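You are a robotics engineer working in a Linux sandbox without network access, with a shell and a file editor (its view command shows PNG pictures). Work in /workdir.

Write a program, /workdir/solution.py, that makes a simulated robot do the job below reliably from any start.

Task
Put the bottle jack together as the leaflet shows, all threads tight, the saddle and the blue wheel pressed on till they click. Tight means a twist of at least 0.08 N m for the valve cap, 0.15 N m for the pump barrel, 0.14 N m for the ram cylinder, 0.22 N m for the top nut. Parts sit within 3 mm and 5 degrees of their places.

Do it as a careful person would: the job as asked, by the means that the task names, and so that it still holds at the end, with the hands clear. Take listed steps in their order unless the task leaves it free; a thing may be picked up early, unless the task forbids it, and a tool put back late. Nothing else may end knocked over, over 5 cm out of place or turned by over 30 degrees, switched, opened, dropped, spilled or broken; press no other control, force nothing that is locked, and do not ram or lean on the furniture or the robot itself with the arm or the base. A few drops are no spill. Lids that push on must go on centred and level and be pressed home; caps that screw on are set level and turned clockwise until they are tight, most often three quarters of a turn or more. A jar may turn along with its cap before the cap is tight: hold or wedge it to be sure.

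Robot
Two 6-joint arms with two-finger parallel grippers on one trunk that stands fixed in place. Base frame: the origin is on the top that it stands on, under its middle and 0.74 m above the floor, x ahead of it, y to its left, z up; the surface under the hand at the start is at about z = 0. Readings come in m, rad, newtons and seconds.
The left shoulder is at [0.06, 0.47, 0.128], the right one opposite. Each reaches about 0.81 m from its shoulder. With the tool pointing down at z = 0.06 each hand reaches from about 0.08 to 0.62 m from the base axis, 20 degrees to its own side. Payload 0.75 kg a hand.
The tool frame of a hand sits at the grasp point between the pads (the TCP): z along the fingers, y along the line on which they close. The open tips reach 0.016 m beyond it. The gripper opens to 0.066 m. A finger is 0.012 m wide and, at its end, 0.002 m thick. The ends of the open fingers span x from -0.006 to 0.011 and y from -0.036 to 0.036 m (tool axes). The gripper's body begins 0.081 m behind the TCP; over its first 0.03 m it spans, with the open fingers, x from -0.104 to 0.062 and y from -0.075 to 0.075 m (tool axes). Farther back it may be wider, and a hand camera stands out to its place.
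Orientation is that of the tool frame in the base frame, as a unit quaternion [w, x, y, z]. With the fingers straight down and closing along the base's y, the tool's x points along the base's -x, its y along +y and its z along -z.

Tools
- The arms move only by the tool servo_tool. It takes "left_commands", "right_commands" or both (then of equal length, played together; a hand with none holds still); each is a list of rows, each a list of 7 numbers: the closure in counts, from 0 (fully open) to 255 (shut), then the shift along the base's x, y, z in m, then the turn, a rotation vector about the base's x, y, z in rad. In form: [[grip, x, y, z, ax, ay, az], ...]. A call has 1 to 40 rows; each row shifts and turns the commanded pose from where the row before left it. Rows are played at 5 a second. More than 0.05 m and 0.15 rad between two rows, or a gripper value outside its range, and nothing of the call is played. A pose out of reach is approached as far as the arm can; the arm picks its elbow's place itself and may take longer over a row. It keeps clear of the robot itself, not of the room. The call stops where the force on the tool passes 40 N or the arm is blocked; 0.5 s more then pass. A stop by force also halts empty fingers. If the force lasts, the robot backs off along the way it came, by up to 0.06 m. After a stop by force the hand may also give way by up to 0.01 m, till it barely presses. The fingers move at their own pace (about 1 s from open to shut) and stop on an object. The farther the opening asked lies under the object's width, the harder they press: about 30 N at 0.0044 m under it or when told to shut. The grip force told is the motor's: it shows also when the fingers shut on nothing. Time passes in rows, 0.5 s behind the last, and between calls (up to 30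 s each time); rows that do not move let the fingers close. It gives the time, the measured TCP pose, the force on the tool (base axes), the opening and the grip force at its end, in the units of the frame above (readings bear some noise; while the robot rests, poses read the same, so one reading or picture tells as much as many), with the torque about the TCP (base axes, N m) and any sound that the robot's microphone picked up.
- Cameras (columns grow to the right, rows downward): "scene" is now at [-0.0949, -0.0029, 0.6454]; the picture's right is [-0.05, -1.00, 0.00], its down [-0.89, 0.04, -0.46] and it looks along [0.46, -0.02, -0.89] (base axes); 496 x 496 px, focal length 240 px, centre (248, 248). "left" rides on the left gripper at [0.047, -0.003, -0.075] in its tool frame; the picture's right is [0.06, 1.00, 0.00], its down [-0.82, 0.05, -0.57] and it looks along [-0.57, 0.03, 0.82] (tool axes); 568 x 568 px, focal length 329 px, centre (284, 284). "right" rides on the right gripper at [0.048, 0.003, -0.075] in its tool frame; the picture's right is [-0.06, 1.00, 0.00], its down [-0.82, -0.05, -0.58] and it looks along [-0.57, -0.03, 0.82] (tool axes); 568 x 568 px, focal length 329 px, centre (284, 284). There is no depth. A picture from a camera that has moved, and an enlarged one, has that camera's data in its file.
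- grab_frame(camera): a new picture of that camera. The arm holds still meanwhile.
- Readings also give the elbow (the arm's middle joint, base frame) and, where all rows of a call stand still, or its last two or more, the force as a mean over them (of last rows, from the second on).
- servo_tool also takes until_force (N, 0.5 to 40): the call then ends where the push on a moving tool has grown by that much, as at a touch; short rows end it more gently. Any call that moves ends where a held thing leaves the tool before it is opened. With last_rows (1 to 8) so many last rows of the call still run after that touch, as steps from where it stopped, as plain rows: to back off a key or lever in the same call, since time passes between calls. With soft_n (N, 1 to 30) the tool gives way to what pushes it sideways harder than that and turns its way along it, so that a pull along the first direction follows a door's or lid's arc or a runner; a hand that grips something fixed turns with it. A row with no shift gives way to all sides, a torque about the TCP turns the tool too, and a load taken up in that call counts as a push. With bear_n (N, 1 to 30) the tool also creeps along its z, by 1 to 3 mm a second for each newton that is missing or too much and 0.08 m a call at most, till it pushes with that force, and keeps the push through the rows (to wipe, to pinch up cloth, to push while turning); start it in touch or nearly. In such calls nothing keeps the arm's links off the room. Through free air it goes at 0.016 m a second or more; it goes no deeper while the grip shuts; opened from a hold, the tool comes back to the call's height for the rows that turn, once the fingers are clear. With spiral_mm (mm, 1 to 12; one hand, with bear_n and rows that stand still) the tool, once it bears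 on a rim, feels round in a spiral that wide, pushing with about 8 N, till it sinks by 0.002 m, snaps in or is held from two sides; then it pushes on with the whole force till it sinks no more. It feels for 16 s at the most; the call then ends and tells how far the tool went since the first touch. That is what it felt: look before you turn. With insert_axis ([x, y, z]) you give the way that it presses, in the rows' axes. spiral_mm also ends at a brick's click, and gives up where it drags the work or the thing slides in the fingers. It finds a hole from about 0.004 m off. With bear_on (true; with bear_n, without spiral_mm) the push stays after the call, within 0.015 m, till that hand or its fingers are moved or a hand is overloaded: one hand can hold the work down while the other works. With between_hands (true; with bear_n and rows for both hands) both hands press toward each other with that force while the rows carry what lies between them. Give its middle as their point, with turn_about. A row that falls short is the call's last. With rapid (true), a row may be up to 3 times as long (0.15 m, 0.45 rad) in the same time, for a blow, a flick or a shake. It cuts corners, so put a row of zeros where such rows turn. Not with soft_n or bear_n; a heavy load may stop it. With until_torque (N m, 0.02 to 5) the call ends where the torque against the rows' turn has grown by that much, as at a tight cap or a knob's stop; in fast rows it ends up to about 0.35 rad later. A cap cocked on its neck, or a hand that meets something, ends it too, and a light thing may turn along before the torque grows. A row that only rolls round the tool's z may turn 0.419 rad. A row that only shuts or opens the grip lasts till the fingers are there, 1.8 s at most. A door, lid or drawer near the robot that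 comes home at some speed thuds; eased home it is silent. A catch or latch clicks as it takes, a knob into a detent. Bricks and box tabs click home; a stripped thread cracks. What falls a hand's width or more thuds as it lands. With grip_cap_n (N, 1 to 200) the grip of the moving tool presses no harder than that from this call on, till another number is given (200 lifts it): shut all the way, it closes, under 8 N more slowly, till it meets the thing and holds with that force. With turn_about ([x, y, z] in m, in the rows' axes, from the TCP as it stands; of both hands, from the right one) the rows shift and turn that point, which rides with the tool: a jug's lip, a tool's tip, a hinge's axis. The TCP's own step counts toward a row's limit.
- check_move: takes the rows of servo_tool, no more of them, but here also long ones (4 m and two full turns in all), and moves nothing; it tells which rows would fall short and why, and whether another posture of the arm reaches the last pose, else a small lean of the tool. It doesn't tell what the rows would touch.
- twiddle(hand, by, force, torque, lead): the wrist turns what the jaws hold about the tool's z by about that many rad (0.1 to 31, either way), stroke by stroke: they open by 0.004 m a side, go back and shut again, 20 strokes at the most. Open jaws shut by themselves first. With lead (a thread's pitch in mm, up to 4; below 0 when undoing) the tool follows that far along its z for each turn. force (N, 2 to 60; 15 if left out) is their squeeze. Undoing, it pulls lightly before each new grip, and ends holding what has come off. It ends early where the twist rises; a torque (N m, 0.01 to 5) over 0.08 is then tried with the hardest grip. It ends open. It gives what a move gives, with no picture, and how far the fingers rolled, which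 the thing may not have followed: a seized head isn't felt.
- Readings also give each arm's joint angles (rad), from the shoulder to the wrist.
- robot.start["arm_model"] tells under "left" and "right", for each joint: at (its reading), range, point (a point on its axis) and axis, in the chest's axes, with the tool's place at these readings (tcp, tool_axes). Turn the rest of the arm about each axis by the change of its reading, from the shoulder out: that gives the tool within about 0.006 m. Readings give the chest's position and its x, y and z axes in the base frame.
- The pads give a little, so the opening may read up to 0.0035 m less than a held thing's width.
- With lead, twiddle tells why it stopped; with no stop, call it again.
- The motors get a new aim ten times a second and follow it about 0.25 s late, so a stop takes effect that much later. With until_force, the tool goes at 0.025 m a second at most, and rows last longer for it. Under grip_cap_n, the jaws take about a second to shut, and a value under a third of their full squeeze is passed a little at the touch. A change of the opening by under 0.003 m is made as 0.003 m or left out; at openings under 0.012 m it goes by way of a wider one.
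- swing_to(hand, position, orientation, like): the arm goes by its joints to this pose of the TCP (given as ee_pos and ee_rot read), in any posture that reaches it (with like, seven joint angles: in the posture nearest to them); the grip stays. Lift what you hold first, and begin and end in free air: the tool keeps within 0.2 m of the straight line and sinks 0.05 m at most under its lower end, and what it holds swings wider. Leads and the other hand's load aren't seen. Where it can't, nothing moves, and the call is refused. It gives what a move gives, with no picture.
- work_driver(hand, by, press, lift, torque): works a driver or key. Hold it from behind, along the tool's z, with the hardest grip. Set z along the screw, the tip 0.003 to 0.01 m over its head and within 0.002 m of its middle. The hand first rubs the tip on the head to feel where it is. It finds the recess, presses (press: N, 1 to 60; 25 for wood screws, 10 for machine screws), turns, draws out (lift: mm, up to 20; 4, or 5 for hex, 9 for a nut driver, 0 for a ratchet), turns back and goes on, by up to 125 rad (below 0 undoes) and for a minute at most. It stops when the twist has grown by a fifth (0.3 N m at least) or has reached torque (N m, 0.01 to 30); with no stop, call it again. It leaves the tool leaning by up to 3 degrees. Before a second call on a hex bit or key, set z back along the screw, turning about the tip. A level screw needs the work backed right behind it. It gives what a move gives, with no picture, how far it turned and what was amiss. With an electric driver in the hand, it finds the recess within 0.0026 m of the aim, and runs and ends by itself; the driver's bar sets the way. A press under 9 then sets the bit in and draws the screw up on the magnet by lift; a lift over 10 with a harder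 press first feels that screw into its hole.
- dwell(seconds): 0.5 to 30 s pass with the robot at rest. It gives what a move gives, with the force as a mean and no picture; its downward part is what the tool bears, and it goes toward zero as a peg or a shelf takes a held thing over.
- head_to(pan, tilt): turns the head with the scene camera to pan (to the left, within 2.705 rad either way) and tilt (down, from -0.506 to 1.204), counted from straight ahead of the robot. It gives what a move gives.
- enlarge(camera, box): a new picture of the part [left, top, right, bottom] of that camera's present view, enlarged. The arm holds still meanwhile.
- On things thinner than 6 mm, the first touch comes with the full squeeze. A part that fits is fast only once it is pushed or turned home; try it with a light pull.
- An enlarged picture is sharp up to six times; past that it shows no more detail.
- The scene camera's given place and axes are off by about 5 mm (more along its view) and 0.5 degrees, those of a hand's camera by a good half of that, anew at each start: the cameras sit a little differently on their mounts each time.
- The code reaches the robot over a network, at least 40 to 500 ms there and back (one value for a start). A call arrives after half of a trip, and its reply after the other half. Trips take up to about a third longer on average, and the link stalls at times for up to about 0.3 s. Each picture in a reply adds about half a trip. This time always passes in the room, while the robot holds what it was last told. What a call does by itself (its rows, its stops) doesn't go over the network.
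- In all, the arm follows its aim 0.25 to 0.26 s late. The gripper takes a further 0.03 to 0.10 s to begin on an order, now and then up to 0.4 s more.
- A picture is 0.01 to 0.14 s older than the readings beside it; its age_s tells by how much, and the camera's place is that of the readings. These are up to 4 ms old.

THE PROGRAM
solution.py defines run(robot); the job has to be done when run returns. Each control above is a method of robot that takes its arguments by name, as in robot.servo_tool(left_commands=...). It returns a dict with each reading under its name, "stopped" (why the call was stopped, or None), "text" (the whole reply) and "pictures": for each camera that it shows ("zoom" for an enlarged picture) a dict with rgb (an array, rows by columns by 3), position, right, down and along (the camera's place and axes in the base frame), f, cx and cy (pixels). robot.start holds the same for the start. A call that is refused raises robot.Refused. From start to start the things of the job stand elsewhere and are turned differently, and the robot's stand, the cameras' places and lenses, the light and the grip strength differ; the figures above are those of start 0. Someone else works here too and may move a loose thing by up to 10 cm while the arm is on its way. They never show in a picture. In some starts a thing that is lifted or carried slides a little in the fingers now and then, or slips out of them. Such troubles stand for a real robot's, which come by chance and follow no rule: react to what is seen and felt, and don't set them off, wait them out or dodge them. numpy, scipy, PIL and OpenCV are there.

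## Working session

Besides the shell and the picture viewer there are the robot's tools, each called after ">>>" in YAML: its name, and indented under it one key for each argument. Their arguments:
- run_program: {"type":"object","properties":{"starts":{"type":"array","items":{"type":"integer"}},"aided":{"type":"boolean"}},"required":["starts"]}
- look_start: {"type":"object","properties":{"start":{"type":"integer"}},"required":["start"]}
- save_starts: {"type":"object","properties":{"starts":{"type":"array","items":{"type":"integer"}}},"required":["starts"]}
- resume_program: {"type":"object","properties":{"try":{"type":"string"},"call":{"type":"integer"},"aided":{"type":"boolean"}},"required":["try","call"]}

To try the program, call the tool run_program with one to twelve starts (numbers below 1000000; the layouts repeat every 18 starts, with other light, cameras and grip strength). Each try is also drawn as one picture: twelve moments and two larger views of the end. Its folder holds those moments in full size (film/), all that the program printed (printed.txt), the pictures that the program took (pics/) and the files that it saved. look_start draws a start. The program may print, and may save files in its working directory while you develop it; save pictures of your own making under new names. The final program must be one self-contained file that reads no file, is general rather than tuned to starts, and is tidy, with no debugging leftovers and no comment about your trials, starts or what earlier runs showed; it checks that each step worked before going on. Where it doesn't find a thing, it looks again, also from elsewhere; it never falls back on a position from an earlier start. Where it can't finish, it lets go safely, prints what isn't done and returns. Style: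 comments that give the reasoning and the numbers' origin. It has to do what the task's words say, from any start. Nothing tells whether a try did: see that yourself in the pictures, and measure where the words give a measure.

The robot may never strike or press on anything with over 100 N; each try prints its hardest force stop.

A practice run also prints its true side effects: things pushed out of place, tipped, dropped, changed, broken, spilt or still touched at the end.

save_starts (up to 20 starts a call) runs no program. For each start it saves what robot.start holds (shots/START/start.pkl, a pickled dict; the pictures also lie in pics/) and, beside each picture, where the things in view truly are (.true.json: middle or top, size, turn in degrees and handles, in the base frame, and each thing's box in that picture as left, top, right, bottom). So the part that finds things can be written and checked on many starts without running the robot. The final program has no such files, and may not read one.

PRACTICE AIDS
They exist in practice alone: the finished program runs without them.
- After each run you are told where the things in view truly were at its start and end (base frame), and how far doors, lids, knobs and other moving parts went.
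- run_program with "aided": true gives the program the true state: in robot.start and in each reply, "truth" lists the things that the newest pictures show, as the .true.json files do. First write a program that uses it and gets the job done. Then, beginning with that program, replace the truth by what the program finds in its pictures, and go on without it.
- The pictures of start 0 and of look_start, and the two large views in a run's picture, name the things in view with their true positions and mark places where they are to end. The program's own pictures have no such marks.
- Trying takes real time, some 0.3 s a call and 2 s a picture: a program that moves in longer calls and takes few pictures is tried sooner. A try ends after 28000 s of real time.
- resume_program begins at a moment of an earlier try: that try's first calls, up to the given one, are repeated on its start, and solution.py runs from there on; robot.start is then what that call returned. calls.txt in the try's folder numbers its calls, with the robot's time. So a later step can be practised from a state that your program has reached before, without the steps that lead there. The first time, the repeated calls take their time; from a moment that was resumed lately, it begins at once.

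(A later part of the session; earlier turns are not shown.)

```bash
cd /workdir/dev; cat m1*.py m2*.py
```

```text
import collections
import contextlib
import functools
import itertools

import cv2
import numpy as np
from scipy.optimize import least_squares, linear_sum_assignment
from scipy.spatial.transform import Rotation

MM = 1e-3
DEG = np.pi / 180
X, Y, Z = np.eye(3)


# ---------------------------------------------------------------- rigid motions

def turn(vector):
    """The rotation matrix of a rotation vector."""
    return cv2.Rodrigues(np.asarray(vector, float).reshape(3, 1))[0]


def turn_of(matrix):
    """The rotation vector of a rotation matrix."""
    return Rotation.from_matrix(matrix[:3, :3]).as_rotvec()


def pose(at=(0, 0, 0), rot=None):
    """A 4 x 4 pose from a place and a rotation (vector or matrix)."""
    T = np.eye(4)
    T[:3, 3] = at
    if rot is not None:
        T[:3, :3] = rot if np.ndim(rot) == 2 else turn(rot)
    return T


def inv(T):
    return pose(-T[:3, :3].T @ T[:3, 3], T[:3, :3].T)


def carry(T, points):
    return np.asarray(points, float) @ T[:3, :3].T + T[:3, 3]


def shifted(T, by):
    """The pose moved along the axes that it is given in."""
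    return pose(T[:3, 3] + by, T[:3, :3])


def nudged(T, step):
    """The pose moved by step[:3] and turned by step[3:], in its own axes."""
    return T @ pose(step[:3], step[3:])


def step_between(A, B):
    """The step that nudges A to B."""
    D = inv(A) @ B
    return np.r_[D[:3, 3], turn_of(D)]


def step_map(frame):
    """The matrix that turns a small step of a body into the step of a frame fixed in it."""
    back = frame[:3, :3].T
    return np.block([[back, back @ np.cross(np.eye(3), frame[:3, 3]).T], [np.zeros((3, 3)), back]])


def unit(v):
    v = np.asarray(v, float)
    return v / np.maximum(np.linalg.norm(v, axis=-1, keepdims=True), 1e-12)


def swing(a, b):
    """The smallest rotation that takes direction a to direction b."""
    axis = np.cross(a, b)
    return turn(unit(axis) * np.arctan2(np.linalg.norm(axis), np.dot(a, b)))


def between(A, B, share):
    """The pose that share of the way from A to B, on a straight line."""
    return pose(A[:3, 3] + share * (B[:3, 3] - A[:3, 3]), A[:3, :3] @ turn(share * turn_of(inv(A) @ B)))


def yaw_of(T):
    return np.arctan2(T[1, 0], T[0, 0])


def wrap(angle):
    return (angle + np.pi) % (2 * np.pi) - np.pi


# ---------------------------------------------------------------- solids

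EDGE_STEP = 1.5 * MM   # spacing of the points that stand for an edge


def line_points(a, b):
    n = int(np.clip(np.linalg.norm(b - a) / EDGE_STEP, 1, 40))
    return a + ((np.arange(n) + 0.5) / n)[:, None] * (b - a), np.tile(unit(b - a), (n, 1))


class Lathe:
    """A turned solid. Its outline is a list of (radius, height) in mm that runs
    outward along the underside, up the outside and inward along the top."""

    def __init__(self, stuff, outline, at=(0, 0, 0), rot=None):
        self.stuff = stuff
        self.T = pose(np.array(at) * MM, rot)
        self.outline = o = np.array(outline, float) * MM
        self.r0, self.z0 = o[:-1].T
        self.dr, self.dz = np.diff(o, axis=0).T
        low, high = o[:, 1].min(), o[:, 1].max()
        self.centre = carry(self.T, [0, 0, (low + high) / 2])
        self.radius = np.hypot(o[:, 0].max(), (high - low) / 2)
        points, tangents = [], []
        for r, z in (o[:-1] if np.allclose(o[0], o[-1]) else o):
            if r > 0:
                n = int(np.clip(2 * np.pi * r / EDGE_STEP, 24, 72))
                c, s = np.cos(np.arange(n) * 2 * np.pi / n), np.sin(np.arange(n) * 2 * np.pi / n)
                points.append(np.c_[r * c, r * s, np.full(n, z)])
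                tangents.append(np.c_[-s, c, np.zeros(n)])
        self.points = carry(self.T, np.vstack(points))
        self.tangents = np.vstack(tangents) @ self.T[:3, :3].T

    def placed(self, T):
        T = T @ self.T
        return Lathe(self.stuff, self.outline / MM, T[:3, 3] / MM, T[:3, :3])

    def edges(self, eye):
        """Its circles, and the lines along which sight from the eye grazes its walls."""
        e = carry(inv(self.T), eye)
        away, side = np.hypot(e[0], e[1]), np.arctan2(e[1], e[0])
        points, tangents = [self.points], [self.tangents]
        for r0, z0, dr, dz in zip(self.r0, self.z0, self.dr, self.dz):
            if dz > 1.4 * MM and abs(r0 + dr / dz * (e[2] - z0)) < away:
                half = np.arccos((r0 + dr / dz * (e[2] - z0)) / away)
                for a in (side - half, side + half):
                    u = np.array([np.cos(a), np.sin(a), 0])
                    p, t = line_points(*carry(self.T, [u * r0 + Z * z0, u * (r0 + dr) + Z * (z0 + dz)]))
                    points.append(p)
                    tangents.append(t)
        return np.vstack(points), np.vstack(tangents)

    def hit(self, eye, rays):
        """How far each ray goes till it meets the solid, and the normal there."""
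        o, d = carry(inv(self.T), eye), rays @ self.T[:3, :3]
        dx, dy, dz = d.T[:, :, None]
        flat = np.abs(self.dz) < 1e-9
        slope = self.dr / np.where(flat, 1, self.dz)
        r_eye = self.r0 + slope * (o[2] - self.z0)
        a = dx * dx + dy * dy - (slope * dz) ** 2
        b = o[0] * dx + o[1] * dy - r_eye * slope * dz
        c = o[0] ** 2 + o[1] ** 2 - r_eye ** 2
        with np.errstate(all="ignore"):
            root = np.sqrt(b * b - a * c)
            t = np.where(flat, (self.z0 - o[2]) / dz, np.stack([(-b - root) / a, (-b + root) / a]))
            share = np.where(flat, (np.hypot(o[0] + t * dx, o[1] + t * dy) - self.r0) / self.dr,
                             (o[2] + t * dz - self.z0) / self.dz)
            t = np.where((share >= 0) & (share <= 1) & (t > 0), t, np.inf).min(axis=0)
        k = t.argmin(axis=1)
        t = t[np.arange(len(t)), k]
        outward = unit((o + np.where(np.isfinite(t), t, 0)[:, None] * d) * [1, 1, 0])
        return t, unit(outward * self.dz[k, None] - Z * self.dr[k, None]) @ self.T[:3, :3].T

    def gaps(self, points):
        """How far points are from the cylinder that holds the solid."""
        p = carry(inv(self.T), points)
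        (_, low), (radius, high) = self.outline.min(axis=0), self.outline.max(axis=0)
        out, up = np.hypot(p[:, 0], p[:, 1]) - radius, np.maximum(low - p[:, 2], p[:, 2] - high)
        return np.where((out > 0) & (up > 0), np.hypot(out, up), np.maximum(out, up))

    def skin(self, spacing):
        """Points all over that cylinder's wall."""
        (_, low), (radius, high) = self.outline.min(axis=0), self.outline.max(axis=0)
        angles = np.linspace(0, 2 * np.pi, max(8, int(2 * np.pi * radius / spacing)), endpoint=False)
        return carry(self.T, [(radius * np.cos(a), radius * np.sin(a), z) for a in angles
                              for z in np.linspace(low, high, int((high - low) / spacing) + 2)])


class Block:
    """A convex solid between two polygons with as many corners each (mm)."""

    def __init__(self, stuff, lower, upper):
        self.stuff = stuff
        lower, upper = np.array(lower, float) * MM, np.array(upper, float) * MM
        self.corners = np.vstack([lower, upper])
        self.centre = self.corners.mean(axis=0)
        self.radius = np.linalg.norm(self.corners - self.centre, axis=1).max()
        after, above = np.roll(lower, -1, axis=0), np.roll(upper, -1, axis=0)
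        walls = unit(np.cross(above - lower, upper - after))
        ends = [unit(np.cross(p[len(p) // 3] - p[0], p[2 * len(p) // 3] - p[0])) for p in (lower, upper)]
        on = np.vstack([(lower + after + upper + above) / 4, lower[:1], upper[:1]])
        normals = np.vstack([walls, ends])
        self.normals = normals * np.sign(np.sum(normals * (on - self.centre), axis=1))[:, None]
        self.offsets = np.sum(self.normals * on, axis=1)
        walls = self.normals[:-2]
        sharp = np.sum(walls * np.roll(walls, 1, axis=0), axis=1) < np.cos(35 * DEG)
        lines = [*zip(lower, after), *zip(upper, above), *zip(lower[sharp], upper[sharp])]
        self.points, self.tangents = map(np.vstack, zip(*(line_points(a, b) for a, b in lines)))

    def placed(self, T):
        return Block(self.stuff, *np.split(carry(T, self.corners) / MM, 2))

    def edges(self, eye):
        return self.points, self.tangents

    def hit(self, eye, rays):
        rate = rays @ self.normals.T
        with np.errstate(all="ignore"):
            t = (self.offsets - self.normals @ eye) / rate
        enter = np.where(rate < 0, t, -np.inf)
        near, far = enter.max(axis=1), np.where(rate >= 0, t, np.inf).min(axis=1)
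        return np.where((near < far) & (near > 0), near, np.inf), self.normals[enter.argmax(axis=1)]

    def gaps(self, points):
        """How far points are from the solid, at least."""
        return (points @ self.normals.T - self.offsets).max(axis=1)

    def skin(self, spacing):
        """Points all over its walls."""
        lower, upper = np.split(self.corners, 2)
        points = []
        for share in np.linspace(0, 1, int(np.linalg.norm(upper - lower, axis=1).max() / spacing) + 2):
            ring = lower + share * (upper - lower)
            points += [np.linspace(a, b, int(np.linalg.norm(b - a) / spacing) + 1, endpoint=False)
                       for a, b in zip(ring, np.roll(ring, -1, axis=0))]
        return np.vstack(points)


def prism(stuff, polygon, z0, z1):
    return Block(stuff, [(x, y, z0) for x, y in polygon], [(x, y, z1) for x, y in polygon])


def box(stuff, x0, x1, y0, y1, z0, z1):
    return prism(stuff, [(x0, y0), (x1, y0), (x1, y1), (x0, y1)], z0, z1)


def rounded(half_x, half_y, radius):
    """A rectangle with round corners."""
    return [(sx * (half_x - radius) + radius * np.cos(a), sy * (half_y - radius) + radius * np.sin(a))
            for k, (sx, sy) in enumerate([(1, 1), (-1, 1), (-1, -1), (1, -1)])
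            for a in (k + np.linspace(0, 1, 5)) * np.pi / 2]


def cast(bodies, rays):
    """What rays from the origin meet first among bodies, a list of (solids, pose):
    the distance, the body's number (-1 for none), the stuff and the normal."""
    far, owner = np.full(len(rays), np.inf), np.full(len(rays), -1)
    stuff, normal = np.zeros(len(rays), int), np.zeros((len(rays), 3))
    for number, (solids, T) in enumerate(bodies):
        eye, local = inv(T)[:3, 3], rays @ T[:3, :3]
        for solid in solids:
            to = solid.centre - eye
            close = np.flatnonzero(to @ to - (local @ to) ** 2 < 1.01 * solid.radius ** 2)
            if len(close):
                t, n = solid.hit(eye, local[close])
                first = t < far[close]
                k = close[first]
                far[k], owner[k], stuff[k], normal[k] = t[first], number, solid.stuff, n[first] @ T[:3, :3].T
    return far, owner, stuff, normal


# ---------------------------------------------------------------- the parts
# All sizes are in mm, measured in enlarged camera pictures. A round part has its own z along its
# axis, pointing away from the place that it goes into, and its origin in the end that goes first.

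TABLE, RED, STEEL, BLACK, BRASS, BLUE, COPPER, PAPER, FINGER = range(9)

PLATE = 18.0
PORTS = [(-67, 29), (-67, -29)]
RING, STUD, WHEEL_STUD = (-27, 0), (65, 0), (55, -33)
PIVOT = (23, 0, 93)
FORK = 14.4   # half the outer width of the fork
RACK = [("seal", (0, 0, 0)), ("seal", (-80, 0, 0)), ("washer", (58, -17, 0))]


def rod(stuff, radius, z0, z1, chamfer=0.0, at=(0, 0, 0), rot=None):
    top = [(radius, z1 - chamfer), (radius - chamfer, z1)] if chamfer else [(radius, z1)]
    return Lathe(stuff, [(0, z0), (radius, z0), *top, (0, z1)], at, rot)


def tube(stuff, inner, outer, z0, z1, at=(0, 0, 0)):
    return Lathe(stuff, [(inner, z0), (outer, z0), (outer, z1), (inner, z1), (inner, z0)], at)


def spot(radius, at, rot=None):
    """A hole, drawn as a dark disc."""
    return Lathe(BLACK, [(radius, 0.05), (0, 0.05)], at, rot)


def base_solids():
    edge, top = rounded(86.7, 46.7, 11.7), rounded(85.7, 45.7, 10.7)
    solids = [prism(RED, edge, 1, PLATE - 1),
              Block(RED, [(*p, PLATE - 1) for p in edge], [(*p, PLATE) for p in top]),
              box(RED, 10.4, 33.6, -FORK, FORK, PLATE, 82.1), box(RED, 10.4, 13.4, -9.1, 9.1, 82.1, 97.4),
              tube(STEEL, 16.45, 21.5, PLATE, 29.2, (*RING, 0)),
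              rod(STEEL, 6.9, PLATE, 30.8, at=(*STUD, 0)), spot(1.8, (*STUD, 30.8)),
              rod(RED, 8, PLATE, 22.3, at=(*WHEEL_STUD, 0)), rod(STEEL, 4, 22.3, 32.7, at=(*WHEEL_STUD, 0))]
    for side, port in zip((1, -1), PORTS):
        solids += [rod(RED, 12.9, PLATE, 23.1, at=(*port, 0)), tube(STEEL, 6.3, 10.35, 23.1, 31.7, (*port, 0)),
                   box(RED, 10.4, 33.6, *sorted((side * 9.1, side * FORK)), 82.1, 101.7),
                   spot(4.2, (PIVOT[0], side * FORK, PIVOT[2]), -side * X * np.pi / 2),
                   spot(4.2, (PIVOT[0], side * 9.1, PIVOT[2]), side * X * np.pi / 2)]
    return solids


def polygon(n, radius):
    return [(radius * np.cos(a), radius * np.sin(a)) for a in np.arange(n) * 2 * np.pi / n]


def hole(radius, at, rot=None):
    """A hole of no sure colour."""
    return Lathe(TABLE, [(radius, 0.05), (0, 0.05)], at, rot)


SHAPE = {
    "base": base_solids(),
    "valve": [rod(BRASS, 6, 0.4, 10.2), rod(BLACK, 6.05, 10.2, 12.2), rod(BRASS, 6, 12.2, 23.6, 1)],
    "cap": [Lathe(STEEL, [(0, 21), (10.6, 21), (10.6, 0), (14.4, 0), (14.4, 23.5), (12.9, 25), (0, 25)])],
    "washer": [tube(COPPER, 7.4, 13.9, 0.2, 2.2)],
    "barrel": [tube(STEEL, 7.2, 12.8, 0.2, 13), tube(STEEL, 5.4, 12.8, 13, 35.8), tube(STEEL, 5.4, 8, 35.8, 40.8)],
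    "seal": [tube(BLACK, 22, 27.25, 0.5, 4.5)],
    "cylinder": [tube(STEEL, 11.6, 16, 0.6, 114.4)],
    "ram": [rod(STEEL, 11, 0, 136.4, 1), rod(STEEL, 6, 136.4, 146, 1)],
    "tank": [tube(RED, 22, 25.45, 0.4, 25), rod(BRASS, 25.45, 25, 59), rod(RED, 25.45, 59, 80), hole(16.6, (0, 0, 80)),
             tube(RED, 16.6, 25.45, 80, 84.5), tube(RED, 16.6, 20.5, 84.5, 89.5)],
    "nut": [tube(STEEL, 16.4, 27.2, 0.2, 3.5), prism(STEEL, polygon(6, 26.7), 3.5, 25.9), spot(11.6, (0, 0, 25.9))],
    "wheel": [rod(BLUE, 12.4, 0, 16.6)],
    "saddle": [rod(BLACK, 15.9, 0, 16, 1.4)],
    "spring": [tube(BLACK, 9, 11.2, 0.4, 19.4)],
    "plunger": [rod(STEEL, 5, 0.3, 35.6), rod(STEEL, 12.4, 35.6, 41.7, 0.8)],
    "lever": [box(BLACK, -8.7, 8.7, -7.9, 7.9, 0, 69), rod(BLACK, 9.4, 69, 107), hole(6.5, (0, 0, 107)),
              hole(4.5, (0, 7.9, 9), -X * np.pi / 2), hole(4.5, (0, -7.9, 9), X * np.pi / 2)],
    "pin": [rod(STEEL, 3.9, 0.3, 34.3), rod(BRASS, 10.3, 34.3, 55.7)],
    "handle": [rod(STEEL, 6, 0.3, 80), rod(RED, 11.25, 80, 163.5, 1.5)],
    # The rack, about its inner seal: the board, two rails under each seal, the washer's peg and a socket.
    "rack": [box(TABLE, -112, 117, -40, 40, 0, 6), *(box(TABLE, x - 3, x + 3, -35, 35, 6, 16) for x in (-93, -67, -13, 13)),
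             rod(TABLE, 10, 6, 16, at=(58, -17, 0)), rod(TABLE, 5, 16, 23, at=(58, -17, 0)), rod(TABLE, 11, 6, 32, at=(100, 22, 0))],
    # An A3 sheet on a stand that leans back by 30 degrees.
    "leaflet": [Block(PAPER, [(0, -210, 0), (150, -210, 0), (150, 210, 0), (0, 210, 0)],
                      [(148, -210, 257), (152, -210, 257), (152, 210, 257), (148, 210, 257)])],
}


def lying(length, radius, other=None):
    """How a round part lies, with its middle over the origin and its z along x. With other, it
    rests on that radius at its own origin and on the first one at its far end."""
    other = radius if other is None else other
    slope = np.arctan2(radius - other, length)
    return pose((-length / 2 * MM, 0, other * MM), Y * (np.pi / 2 - slope))


def standing(height=0.0):
    return pose((0, 0, height * MM))


def overturned(length):
    return pose((0, 0, length * MM), X * np.pi)


# The ways in which each kind rests, each with the turn after which it looks the same (0: any).
# The first is how it is laid out for the job; the others occur after a fall.
FULL, HALF = 2 * np.pi, np.pi
RESTS = {
    "base": [(standing(), FULL)],
    "valve": [(standing(), 0), (lying(24, 6), HALF)],
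    "cap": [(standing(), 0), (lying(25, 14), FULL), (overturned(25), 0)],
    "washer": [(standing(16), 0), (standing(), 0)],
    "barrel": [(lying(41, 12.6), FULL), (standing(), 0), (overturned(41), 0)],
    "seal": [(standing(16), 0), (standing(), 0)],
    "cylinder": [(lying(115, 15.6), HALF), (standing(), 0)],
    "ram": [(standing(), 0), (lying(146, 11), FULL)],
    "tank": [(standing(), 0), (lying(90, 25), FULL), (overturned(90), 0)],
    "nut": [(standing(), FULL / 6), (overturned(26), FULL / 6)],
    "wheel": [(standing(), 0), (lying(16.6, 12), FULL), (overturned(16.6), 0)],
    "saddle": [(standing(), 0), (lying(16, 15.5), FULL), (overturned(16), 0)],
    "spring": [(standing(), 0), (lying(20, 11), HALF)],
    "plunger": [(standing(), 0), (lying(36, 12.4, 5), FULL), (overturned(42), 0)],
    "lever": [(lying(107, 9.2), FULL)],
    "pin": [(lying(56, 9.8), FULL), (overturned(56), 0)],
    "handle": [(lying(165, 11), FULL)],
}
# The parts whose ends look alike, with their lengths.
EITHER_WAY = {"spring": 20, "seal": 5, "washer": 2.4, "valve": 24, "cylinder": 115}


@functools.lru_cache(64)
def finger_solids(width):
    """Both fingers at an opening (mm), in the tool's axes. Each row: z, back and front x, inner and outer y from the
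    half opening. The inner faces draw apart behind the tips, so the fingers pinch with their ends."""
    sections = [(16.6, -1.7, 8.4, 0, 1.3), (-30, -18, 17.5, 4.5, 22.5), (-44, -25, 27, 5.9, 27),
                (-52, -27, 28.5, 6.7, 28), (-75, -21, 21, 7, 28)]
    solids = []
    for side in (1, -1):
        rings = [[(x, side * (width / 2 + y), z) for x, y in ((x0, y0), (x1, y0), (x1, y1), (x0, y1))]
                 for z, x0, x1, y0, y1 in sections]
        solids += [Block(FINGER, a, b) for a, b in zip(rings, rings[1:])]
    return solids


# The gripper's body, its camera, the bracket across from that, and the wrist, in the tool's axes.
PALM = [box(FINGER, -22, 22, -78, 78, -95, -72), box(FINGER, -35, 35, -75, 75, -115, -95),
        box(FINGER, 35, 62, -22, 22, -115, -70), box(FINGER, -115, -35, -32, 32, -130, -90),
        box(FINGER, -38, 38, -38, 38, -165, -115)]
```

```bash
cd /workdir/dev; cat m5*.py
```

```text
# ---------------------------------------------------------------- the arms
# Lengths and ranges are those of robot.start["arm_model"]. Angles about a link's own length count
# the same way round for both arms here; the left arm reads them with the other sign.

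SHOULDER = {"left": pose((0.06, 0.47, 0.128)), "right": pose((0.06, -0.47, 0.128))}
UPPER_ARM, FOREARM, HAND = np.array([0.06, 0, 0.3]), 0.3, 0.1997
CRANK = np.arctan2(UPPER_ARM[0], UPPER_ARM[2])
# The ranges less what the joints may be misread by. Elbow and wrist also stay clear of being
# straight, where a small step of the tool would take a large one of the joints.
LOWEST = np.array([-2.9, -1.7, CRANK + 0.4, -2.9, 0.3, -2.9])
HIGHEST = np.array([2.9, 1.12, 2.9, 2.9, 2.08, 2.9])
DOWN = turn(Y * np.pi)   # the tool's axes when it points straight down


def links(shoulder, q):
    """The elbow, the wrist and the tool's pose at these joint angles."""
    upper = shoulder[:3, :3] @ turn(Z * q[0]) @ turn(Y * q[1])
    lower = upper @ turn(Y * q[2])
    tool = lower @ turn(Z * q[3]) @ turn(Y * q[4]) @ turn(Z * q[5])
    elbow = shoulder[:3, 3] + upper @ UPPER_ARM
    wrist = elbow + lower[:, 2] * FOREARM
    return elbow, wrist, pose(wrist + tool[:, 2] * HAND, tool)


def tool_at(shoulder, q):
    return links(shoulder, q)[2]


def joints_for(shoulder, T):
    """The joint angles for a pose of the tool, with the elbow up. Out of reach, the elbow is straight."""
    T = inv(shoulder) @ T
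    x, y, z = T[:3, 3] - T[:3, 2] * HAND
    upper = np.linalg.norm(UPPER_ARM)
    bend = np.arccos(np.clip((x * x + y * y + z * z - upper ** 2 - FOREARM ** 2) / (2 * upper * FOREARM), -1, 1))
    lift = np.arctan2(np.hypot(x, y), z) - np.arctan2(FOREARM * np.sin(bend), upper + FOREARM * np.cos(bend))
    waist = np.arctan2(y, x)
    R = (turn(Z * waist) @ turn(Y * (lift + bend))).T @ T[:3, :3]
    return np.array([waist, lift - CRANK, bend + CRANK, np.arctan2(R[1, 2], R[0, 2]),
                     np.arccos(np.clip(R[2, 2], -1, 1)), np.arctan2(R[2, 1], -R[2, 0])])


def leeway(q):
    """How far the joints are from their bounds; negative beyond them."""
    return min(np.min(q - LOWEST), np.min(HIGHEST - q))


def row_between(A, B):
    return np.r_[B[:3, 3] - A[:3, 3], turn_of(B[:3, :3] @ A[:3, :3].T)]


OPEN = 66 * MM
STILL = np.zeros(6)
# By how much its aim must lead a joint before it slides, from small steps to and fro.
STICTION = np.array([3.5, 12, 9, 2.5, 4.5, 2.5]) * 1e-3


class Trouble(Exception):
    """A step went otherwise than it should."""


class Arm:
    """One arm. Its joints are misread by constant offsets, and both it and its camera are mounted a little
    otherwise than told; once that is known, q and T are its true angles and the tool's true pose."""

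    def __init__(self, robot, side):
        self.robot, self.side = robot, side
        self.shoulder, self.offsets = SHOULDER[side], np.zeros(6)
        self.lead = np.zeros(6)   # how far each joint's aim is from where it would rest without friction
        self.closure = 0
        self.load = None          # the thing in the fingers, and its pose in the tool's axes
        self.hold = None          # how it was taken, as one of ways_to_hold
        self.push = 0             # the force that the hand was last told to bear down with
        self.clicks = 0
        self.note(robot.start)
        self.told_mount = inv(self.T) @ Picture(robot.start["pictures"][side]).T
        self.mount = self.told_mount

    def note(self, reply):
        w, *xyz = reply[self.side + "_ee_rot"]
        self.read = joints_for(SHOULDER[self.side], pose(reply[self.side + "_ee_pos"], Rotation.from_quat([*xyz, w]).as_matrix()))
        self.width = reply[self.side + "_width"]
        self.force = np.array(reply.get(self.side + "_mean force", reply[self.side + "_force"]))
        self.twist = reply[self.side + "_moment"] @ self.T[:3, 2]
        self.clicks += any(sound in reply.get("text", "") for sound in ("snap", "click"))
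        return reply

    @property
    def q(self):
        return self.read + self.offsets

    @property
    def T(self):
        return tool_at(self.shoulder, self.q)

    def joints(self, T):
        return joints_for(self.shoulder, T)

    def as_read(self, q):
        return tool_at(SHOULDER[self.side], q - self.offsets)

    def look(self):
        """A picture from the hand's camera, with the camera's true pose. The joints creep on after a
        move and a picture is older than its readings, so the arm first comes to rest."""
        self.play([STILL] * 2)
        pic = Picture(self.robot.grab_frame(camera=self.side)["pictures"][self.side])
        self.read = pic.read = joints_for(SHOULDER[self.side], pic.T @ inv(self.told_mount))
        pic.T = self.T @ self.mount
        return pic

    def in_view(self, load=True):
        """The fingers and what they hold, as bodies in the camera's axes."""
        bodies = [(finger_solids(round(self.width / MM)), inv(self.mount))]
        if load and self.load:
            bodies.append((SHAPE[self.load[0].kind], inv(self.mount) @ self.load[1]))
        return bodies

    def play(self, steps, **options):
        """Play rows of shifts and turns, in as many calls as it takes."""
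        rows = [[int(self.closure), *map(float, step)] for step in steps]
        for first in range(0, len(rows), 40):
            reply = self.note(self.robot.servo_tool(**{self.side + "_commands": rows[first:first + 40]}, **options))
            if self.load and self.closure == 255 and (self.width < 0.3 * HOLDS[self.load[0].kind][0] * MM
                                                      or "left the tool" in (reply["stopped"] or "")):
                (thing, held), self.load = self.load, None
                thing.T = self.T @ held
                raise Trouble("the %s slipped out of the fingers" % thing.kind)
            if reply["stopped"]:
                if "spiral_mm" in options or "until_torque" in options:
                    break
                raise Trouble("the %s arm was %s" % (self.side, reply["stopped"]))
        return reply

    def follow(self, way, speed=0.03, **options):
        """Go by a list of joint angles, starting and ending gently. speed is in m a row; the tool
        turns by 4 rad for each m of that, which keeps under the 0.15 rad that a row may have. A nearly
        straight elbow goes slowly, as its friction reads as a large force then."""
        way = np.array([self.q, *way])
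        fine = np.vstack([np.linspace(a, b, int(np.abs(b - a).max() / 0.02) + 1, endpoint=False)
                          for a, b in zip(way, way[1:])] + [way[-1]])
        poses = [self.as_read(q) for q in fine]
        steps = np.array([row_between(a, b) for a, b in zip(poses, poses[1:])])
        elbow = np.abs(np.diff(fine[:, 2])) * 0.35 / np.maximum(fine[1:, 2] - CRANK, 0.4) ** 2
        lengths = [np.linalg.norm(steps[:, :3], axis=1), np.linalg.norm(steps[:, 3:], axis=1) / 4, elbow]
        done = np.r_[0, np.cumsum(np.max(lengths, axis=0) + 1e-9)]
        count = int(done[-1] / speed) + 1
        pace = np.convolve(np.ones(count), np.ones(min(count, 3)))
        marks = np.r_[0, np.cumsum(pace)] / pace.sum() * done[-1]
        stops = np.array([np.interp(marks, done, joint) for joint in fine.T]).T
        poses = [self.as_read(q) for q in stops]
        steps = [row_between(a, b) for a, b in zip(poses, poses[1:])]
        reply = self.play(steps, **options)
        for change in np.diff(stops, axis=0):
            self.lead = np.clip(self.lead + change, -STICTION, STICTION)
        return reply

    def line_to(self, T, speed=0.015):
        """Take the tool straight to a pose."""
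        start = self.T
        count = int(max(np.linalg.norm((T - start)[:3, 3]) / 0.005, np.linalg.norm(turn_of(inv(start) @ T)) / 0.1)) + 1
        return self.follow([self.joints(between(start, T, k / count)) for k in range(count + 1)], speed)

    def shift_aim(self, change, **options):
        """Shift the joints' aims by these angles."""
        row = row_between(self.as_read(self.q), self.as_read(self.q + change))
        count = int(max(np.linalg.norm(row[:3]) / 0.015, np.linalg.norm(row[3:]) / 0.08)) + 1
        return self.play([row / count] * count, **options)

    def step_to(self, T, **options):
        """One short step to a pose, aiming each joint that is to move ahead by its stiction.
        Gives by how much the joints fell short, beyond that."""
        change, before = self.joints(T) - self.q, self.read
        lead = 0.8 * STICTION * np.clip(change / 0.004, -1, 1)
        self.shift_aim(change + lead - self.lead, **options)
        lead += change - (self.read - before)
        self.lead = np.clip(lead, -STICTION, STICTION)
        return lead - self.lead

    def settle_at(self, T, within=1.0 * MM, point=(0, 0, 0.015), tries=6):
        """Step toward a pose until a point that rides with the tool is where it should be."""
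        for _ in range(tries):
            if self.off(T, point) < within:
                return True
            self.step_to(T)
        return self.off(T, point) < within

    def off(self, T, point):
        """How far the tool is from a pose; a degree counts like a millimetre."""
        return max(np.linalg.norm(carry(self.T, point) - carry(T, point)),
                   np.linalg.norm(turn_of(inv(T) @ self.T)) * MM / DEG)

    def open_to(self, width):
        """Set the opening for the rows to come."""
        self.closure = round(255 * np.clip(1 - width / OPEN, 0, 1))

    def grip(self, width, **options):
        self.open_to(width)
        return self.play([STILL], **options)
```

```bash
cd /workdir/dev; cat m9*.py | head -330
```

```text
# ---------------------------------------------------------------- handling things

SPRINGINESS = 0.87 * MM   # how far the aim lies beyond a touch for each newton
TIPS = np.array([3, 0, 16.6]) * MM   # the middle between the fingertips, in the tool's axes


class Hands(Bench):
    """Taking things up, setting them down and sliding the base."""

    def lookout(self, arm, thing, tool):
        """Joint angles from which to look at a thing before it is taken: on the way in, unless the
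        view from there is too flat or too close to tell where it lies."""
        room, poses = self.room(arm), [drawn_back(tool, 0.07)]
        for far, lean in itertools.product((0.19, 0.25), (0, 0.3, -0.3, 0.6, -0.6)):
            rot = turn(tool[:3, 1] * lean) @ swing(tool[:3, 2], -Z) @ tool[:3, :3]
            poses.append(pose(thing.centre - rot @ carry(arm.mount, [0, -0.2 * far, far]), rot))
        for T in poses:
            camera, q = T @ arm.mount, arm.joints(T)
            seen = carry(inv(camera) @ thing.T, skin_of(thing.kind))
            if (unit(thing.centre - camera[:3, 3])[2] < -0.7 and np.mean(np.abs(seen[:, :2] / seen[:, 2:]).max(axis=1) < 0.8) > 0.9
                    and (T is poses[0] or leeway(q) > 0 and room.clearance(q, OPEN) > 0.015)):
                return q
        return arm.joints(poses[0])

    def refind(self, arm, thing, tool):
        """Correct a loose thing's pose from a picture by the hand that is to take it."""
        solids = SHAPE[thing.kind]
        self.travel(arm, self.lookout(arm, thing, tool))
        for again in (False, True):
            pic = self.go_and_look(arm, thing.centre, 0.22) if again else arm.look()
            if pic is None:
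                break
            others = seen_by(pic, self.bodies(without=[thing])) + arm.in_view()
            reach = 0.025 * pic.f / np.linalg.norm(thing.centre - pic.T[:3, 3])
            score, T = settle(pic, solids, thing.T, reach, others)
            # From afar, the ends of these are hard to tell apart.
            if thing.kind in ("barrel", "lever", "ram") and abs(T[2, 2]) < 0.5:
                other_way = settle(pic, solids, spun(solids, T, HALF), 6, others)
                log("other way", other_way[0])
                if other_way[0] > score + 0.02:
                    score, T = other_way
            log("refind", thing.kind, score, (T - thing.T)[:3, 3] * 1e3, turn_of(T @ inv(thing.T))[2] / DEG, pic=pic, kind=thing.kind, T=T, width=arm.width, mount=arm.mount)
            if score > 0.62:
                thing.T = T
                return
        self.loose.remove(thing)
        raise Trouble("the %s is not where it was" % thing.kind)

    def check_load(self, arm, pic):
        """Correct the load's pose in the fingers. It is taken to have slid only where that fits the picture clearly better."""
        thing, held = arm.load
        prior, pads, fingers = inv(arm.mount) @ held, inv(held) @ pose(PAD), arm.in_view(load=False)
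        solids = SHAPE[thing.kind]

        def fitted(start, doubt, reaches):
            T = start
            for reach in reaches:
                T, share, _ = fit(pic, solids, T, doubt, fingers, reach, start, pads)
            return share, T

        first = fitted(prior, [0.7 * MM, 0.4 * MM, 0.7 * MM, 0.3 * DEG, 0.5 * DEG, 0.3 * DEG], (6, 4))
        swivels = np.arange(-40, 41, 8) * DEG if first[0] < 0.6 else [0]
        second = max((fitted(prior @ pads @ pose(rot=Y * swivel) @ inv(pads), [3 * MM, 0.7 * MM, 3 * MM, DEG, 6 * DEG, DEG],
                             (10, 4) if swivel else (20, 10, 4)) for swivel in swivels), key=lambda trial: trial[0])
        seen = arm.mount @ (second if second[0] > first[0] + 0.08 else first)[1]
        log("load", thing.kind, arm.width * 1e3, *[(round(s, 2), step_between(pose(PAD), arm.mount @ T @ pads) * ([1e3] * 3 + [1 / DEG] * 3)) for s, T in (first, second)], pic=pic, kind=thing.kind, held=held, seen=seen, mount=arm.mount, width=arm.width)
        arm.load = thing, seen

    def check_base(self, arm, pic):
        """Correct the base's place. Gives its pose as seen from here, which takes in what the arm's own is still off by."""
        others = seen_by(pic, self.bodies(without=[self.base])) + arm.in_view()
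        T = prior = inv(pic.T) @ self.base.T
        for reach in (12, 5):
            T, share, _ = fit(pic, self.base.solids, T, [4 * MM, 4 * MM, 1.5 * MM, 0.3 * DEG, 0.3 * DEG, 2 * DEG], others, reach, prior)
        seen = pic.T @ T
        log("base", share, step_between(self.base.T, seen) * ([1e3] * 3 + [1 / DEG] * 3), pic=pic, Tc=T, mount=arm.mount, width=arm.width, n=len(self.to_fit))
        if share < 0.35:
            raise Trouble("the base is not where it was")
        self.base.T = upright(seen)
        return seen

    def close_on(self, arm, tool, kind, without=()):
        """Go in to a hold, with the fingers as far open as there is room for, and close them."""
        width, room = HOLDS[kind][0] * MM, self.room(arm, without)
        way = [arm.joints(drawn_back(tool, by)) for by in (0, 0.015)]
        arm.open_to(width + next((more for more in (0.018, 0.013) if all(
            room.clearance(q, min(OPEN, width + more), enough=MM, table=False) >= MM for q in way)), 0.008))
        if arm.off(drawn_back(tool, 0.07), TIPS) > 0.022:
            self.travel(arm, arm.joints(drawn_back(tool, 0.07)))
        arm.line_to(drawn_back(tool, 0.025))
        arm.settle_at(drawn_back(tool, 0.025), 2.5 * MM)
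        arm.settle_at(tool, 0.8 * MM)
        arm.settle_at(tool, 1.5 * MM)
        log("at hold", step_between(tool, arm.T) * 1e3)
        if kind in RINGS and arm.hold[0] == FLUSH:
            self.bear(arm, -Z, 2)
        arm.grip(0)
        log("gripped", arm.width * 1e3, step_between(tool, arm.T) * 1e3)

    def pick(self, thing, move):
        """Take a thing up, unless it turns out to lie so differently that the move has to be planned anew."""
        arm, width = move.arm, HOLDS[thing.kind][0] * MM
        thing.T, arm.hold = move.start.T, move.hold
        self.park(self.other(arm))
        arm.open_to(width + 0.018)
        self.refind(arm, thing, move.take)
        hold = inv(move.start.T) @ move.take
        site = Site({arm: self.room(arm, [thing])}, thing.kind, thing.T)
        strain, way = site.strain(arm, thing.T @ hold)
        if strain == np.inf or site.squeeze(arm, way) == np.inf or np.linalg.norm(turn_of(inv(move.start.T) @ thing.T)) > 0.5:
            return False
        self.close_on(arm, thing.T @ hold, thing.kind, [thing])
        self.loose.remove(thing)
        if abs(arm.width - width) > min(3.5 * MM, 0.7 * width):
            raise Trouble("the fingers did not close on the %s" % thing.kind)
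        held = inv(arm.T) @ thing.T
        # The fingers have brought it into the middle between them.
        arm.load = thing, shifted(held, -Y * carry(held, carry(hold, PAD))[1])
        self.ease(arm)
        # The first millimetres go slowly and straight, off the washer's peg and clear of the neighbours.
        start = arm.T
        for height in (0.006, 0.013):
            arm.step_to(shifted(start, Z * height))
        # Under a load the arm trails its aim by centimetres.
        arm.settle_at(shifted(start, Z * 0.04), 6 * MM)
        return True

    def aim(self, arm, S, tool):
        """The tool's pose that puts its load at S, turned about the load's axis so as to be like tool."""
        thing, held = arm.load
        spin = yaw_of(inv(S) @ tool @ held)
        if thing.kind == "lever":
            spin = np.round(spin / HALF) * HALF
        return S @ pose(rot=Z * spin) @ inv(held)

    def bear(self, arm, way, force, seconds=1.0, **options):
        arm.push = -way[2] * force
        return arm.play([STILL] * round(seconds * 5), bear_n=force, insert_axis=[float(v) for v in way], **options)

    def ease(self, arm):
        """Take the downward push off, so that the hand doesn't lurch when it opens. What the
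        reading has beyond the push that was asked for is the joints' friction."""
        push, arm.push = min(arm.force[2], arm.push + 1), 0
        if push > 2:
            arm.play([np.r_[Z * push * SPRINGINESS, 0, 0, 0]])

    def let_go(self, arm):
        self.ease(arm)
        if arm.closure == 255:
            arm.grip(opening(arm.width))
        arm.load = None
        log("let go", arm.T[:3, 3] * 1e3, arm.force)
        # The first millimetres go in steps, as the hand strays sideways when it sets off.
        start, room = arm.T, self.room(arm)
        for by in (0.005, 0.012):
            arm.step_to(drawn_back(start, by))
        ends = [q for q in (arm.joints(drawn_back(start, by)) for by in (0.045, 0.065, 0.085)) if leeway(q) > -0.05]
        if ends:
            arm.line_to(tool_at(arm.shoulder, next((q for q in ends if room.clearance(q, arm.width) > 0.012), ends[-1])))

    def put(self, arm, S, tool):
        """Set the load down on the table."""
        thing, _ = arm.load
        self.travel(arm, arm.joints(shifted(self.aim(arm, S, tool), Z * 0.04)))
        self.check_load(arm, arm.look())
        tool = self.aim(arm, S, tool)
        arm.line_to(shifted(tool, Z * 0.012), speed=0.012)
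        arm.settle_at(shifted(tool, Z * 0.003), 1.5 * MM)
        reply = self.bear(arm, -Z, 2, 1.4)
        log("put", state(arm, tool, Z, reply))
        thing.T = shifted(S, ((arm.T @ arm.load[1])[:3, 3] - S[:3, 3]) * [1, 1, 0])
        self.loose.append(thing)
        self.let_go(arm)

    def set_down(self, arm):
        """Set the load down wherever that is easiest. The fingertips stand out beyond a ring, which falls that little."""
        thing, _ = arm.load
        lift = (FLUSH - arm.hold[0]) * MM if thing.kind in RINGS else 0
        cost, tool, stage = min(((*stage.best(arm, arm.hold), stage) for stage in
                                 stages({arm: self.room(arm)}, thing.kind, [arm.T[:3, 3]], lift)),
                                key=lambda offer: offer[0], default=(np.inf, None, None))
        if cost == np.inf:
            raise Trouble("there is no place to set the %s down" % thing.kind)
        self.put(arm, stage.T, tool)
        thing.T = shifted(thing.T, -Z * lift)

    def set_aside(self, thing, places):
        """Take one step toward getting a thing clear of the base at these places."""
        thing = blocker(self, thing, None) or thing
        move = move_aside(self, thing, places)
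        log("aside", thing.kind, move.cost, move.arm.side, move.goal.T[:3, 3] * 1e3)
        if self.pick(thing, move):
            self.put(move.arm, move.goal.T, move.leave)

    def slide_base(self, slide):
        """Pull the base along by its post. The aim is always a centimetre ahead, so it runs on till the base follows."""
        arm = slide.arm
        self.park(self.other(arm))
        arm.open_to(0.05)
        self.travel(arm, arm.joints(drawn_back(self.base.T @ slide.hold, 0.07)))
        start = upright(self.check_base(arm, arm.look()))
        self.close_on(arm, start @ slide.hold, "base")
        if abs(arm.width - HOLDS["base"][0] * MM) > 6 * MM and abs(arm.width - 0.023) > 3.5 * MM:
            raise Trouble("the fingers did not close on the base's post")
        hold, scale = inv(start) @ arm.T, np.array([1, 1, 0, 0, 0, 0.1])
        whole = row_between(start, slide.goal) * scale
        length, wound = np.linalg.norm(whole), np.zeros(6)
        # Pulling up by some 9 N takes that much off the table's friction.
        arm.play([np.r_[Z * 0.008, 0, 0, 0]])
        for _ in range(2):
            for _ in range(10 + int(length / 0.003)):
                self.base.T = upright(arm.T @ inv(hold))
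                done = row_between(start, self.base.T) * scale @ whole / length
                if done > length - 0.002:
                    break
                wound += arm.step_to(between(start, slide.goal, min(1, (max(done, 0) + 0.01) / length)) @ hold)
                log("drag", done * 1e3, step_between(slide.goal, arm.T @ inv(hold)) * ([1e3] * 3 + [1 / DEG] * 3), arm.force, arm.width * 1e3)
            # The post twists in the fingers by some degrees, which has to be made up for.
            pic = arm.look()
            share, seen, _ = self.base_in(pic, arm)
            log("dragged", share, step_between(slide.goal, pic.T @ seen) * ([1e3] * 3 + [1 / DEG] * 3))
            if share > 0.45:
                self.base.T = upright(pic.T @ seen)
                hold = inv(self.base.T) @ arm.T
        arm.shift_aim(-wound)
        arm.play([np.r_[-Z * 0.008, 0, 0, 0]])
        self.let_go(arm)
        self.measure_base()

    def place_base(self):
        """See to it that the base stands where the arms reach all of it and the handle has room."""
        for _ in range(3):
            slide = None if suits(self, self.base.T, 1.7) else best_slide(self)
            if slide is None:
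                return
            log("slide", slide.arm.side, slide.cost, (slide.goal - self.base.T)[:2, 3], wrap(yaw_of(slide.goal) - yaw_of(self.base.T)) / DEG, [t.kind for t in slide.in_the_way(self)])
            for _ in range(12):
                for thing in slide.in_the_way(self)[:1]:
                    self.set_aside(thing, slide.places)
            if slide.in_the_way(self):
                raise Trouble("the base's way can't be cleared")
            self.slide_base(slide)


# ---------------------------------------------------------------- the job

class Job(Hands):

    def fetch(self, seat):
        """Take a part for that seat, by way of the table if need be. Gives the arm, and its tool's pose at the seat."""
        for arm in self.arms.values():
            if arm.load:
                site = seat_site({arm: Room(arm, self.bodies())}, seat, self.base)
                cost, tool = site.best(arm, arm.hold) if arm.load[0].kind == seat.kind else (np.inf, None)
                if cost < np.inf:
                    return arm, tool
                self.set_down(arm)
        for _ in range(12):
            things = [thing for thing in self.loose if thing.kind == seat.kind]
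            if not things:
                raise Trouble("the %s is not to be seen" % seat.kind)
            thing = min(things, key=lambda thing: np.linalg.norm(thing.centre - self.base.centre))
            other = blocker(self, thing, seat)
            if other:
                self.set_aside(other, [self.base.T])
                continue
            move = first_move(self, thing, seat)
            log("plan", seat.kind, move.cost, move.arm.side, "tilts", [round(np.arccos(np.clip(-T[2, 2], -1, 1)) / DEG) for T in (move.take, move.leave)], "to", move.goal.T[:3, 3] * 1e3, "cam", (inv(self.base.T) @ move.leave)[:2, 0], "hold", move.hold)
            if self.pick(thing, move):
                if move.goal.seat:
                    return move.arm, move.leave
                self.put(move.arm, move.goal.T, move.leave)
        raise Trouble("the %s can't be taken" % seat.kind)

    def bring(self, arm, seat, tool):
        """Bring the load to just before its seat. Gives the tool's pose with it seated."""
        out = self.base.T[:3, :3] @ seat.way
        self.park(self.other(arm))
        self.travel(arm, arm.joints(shifted(self.aim(arm, self.base.T @ seat.entry, tool), out * (seat.clear + 0.024))))
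        for back in (seat.clear + 0.012, seat.depth + 0.002):
            pic = arm.look()
            self.check_load(arm, pic)
            tool = self.aim(arm, self.check_base(arm, pic) @ seat.entry, tool)
            self.advance(arm, tool, out, back)
        for _ in range(4):
            left, aside = self.miss(arm, tool, out)
            if aside > 0.5 * MM:
                arm.step_to(shifted(tool, out * max(left - 0.5 * MM, seat.depth + 0.7 * MM)))
                log("trim", state(arm, tool, out))
        return tool

    @staticmethod
    def miss(arm, tool, out):
        """How far the load's leading end is from where it is with the tool at that pose: along the way in, and across it."""
        end = arm.load[1][:3, 3]
        off = carry(arm.T, end) - carry(tool, end)
        return off @ out, np.linalg.norm(np.cross(off, out))

    def advance(self, arm, tool, out, back):
        """Go in till the tool is that far back from a pose. Steps that all go the same way leave the joints' friction
        as it is, so each takes out what the last one strayed by. It ends where the hand doesn't follow."""
        left, stuck = self.miss(arm, tool, out)[0], 0
        for _ in range(40):
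            if left < back + MM or stuck == 2:
                break
            was = left
            arm.step_to(shifted(tool, out * max(back, left - np.clip(0.4 * (left - back), 0.003, 0.014))))
            left = self.miss(arm, tool, out)[0]
            stuck = stuck + 1 if left > was - 0.7 * MM else 0
            log("advance", state(arm, tool, out))

    def push_in(self, arm, seat, tool):
        """Push the load in lightly. Where it catches on a rim, feel round for the way in. Gives how far it is short of its seat."""
        out = self.base.T[:3, :3] @ seat.way

        def left():
            return self.miss(arm, tool, out)[0]

        self.advance(arm, tool, out, seat.depth - 0.003)
        for spiral in (0, 3):
            if spiral:
                reply = self.bear(arm, -out, 8, spiral_mm=spiral)
                log("spiral", state(arm, tool, out, reply))
            was = np.inf
            for _ in range(12):
                if left() > was - 0.5 * MM:
                    break
                was = left()
```

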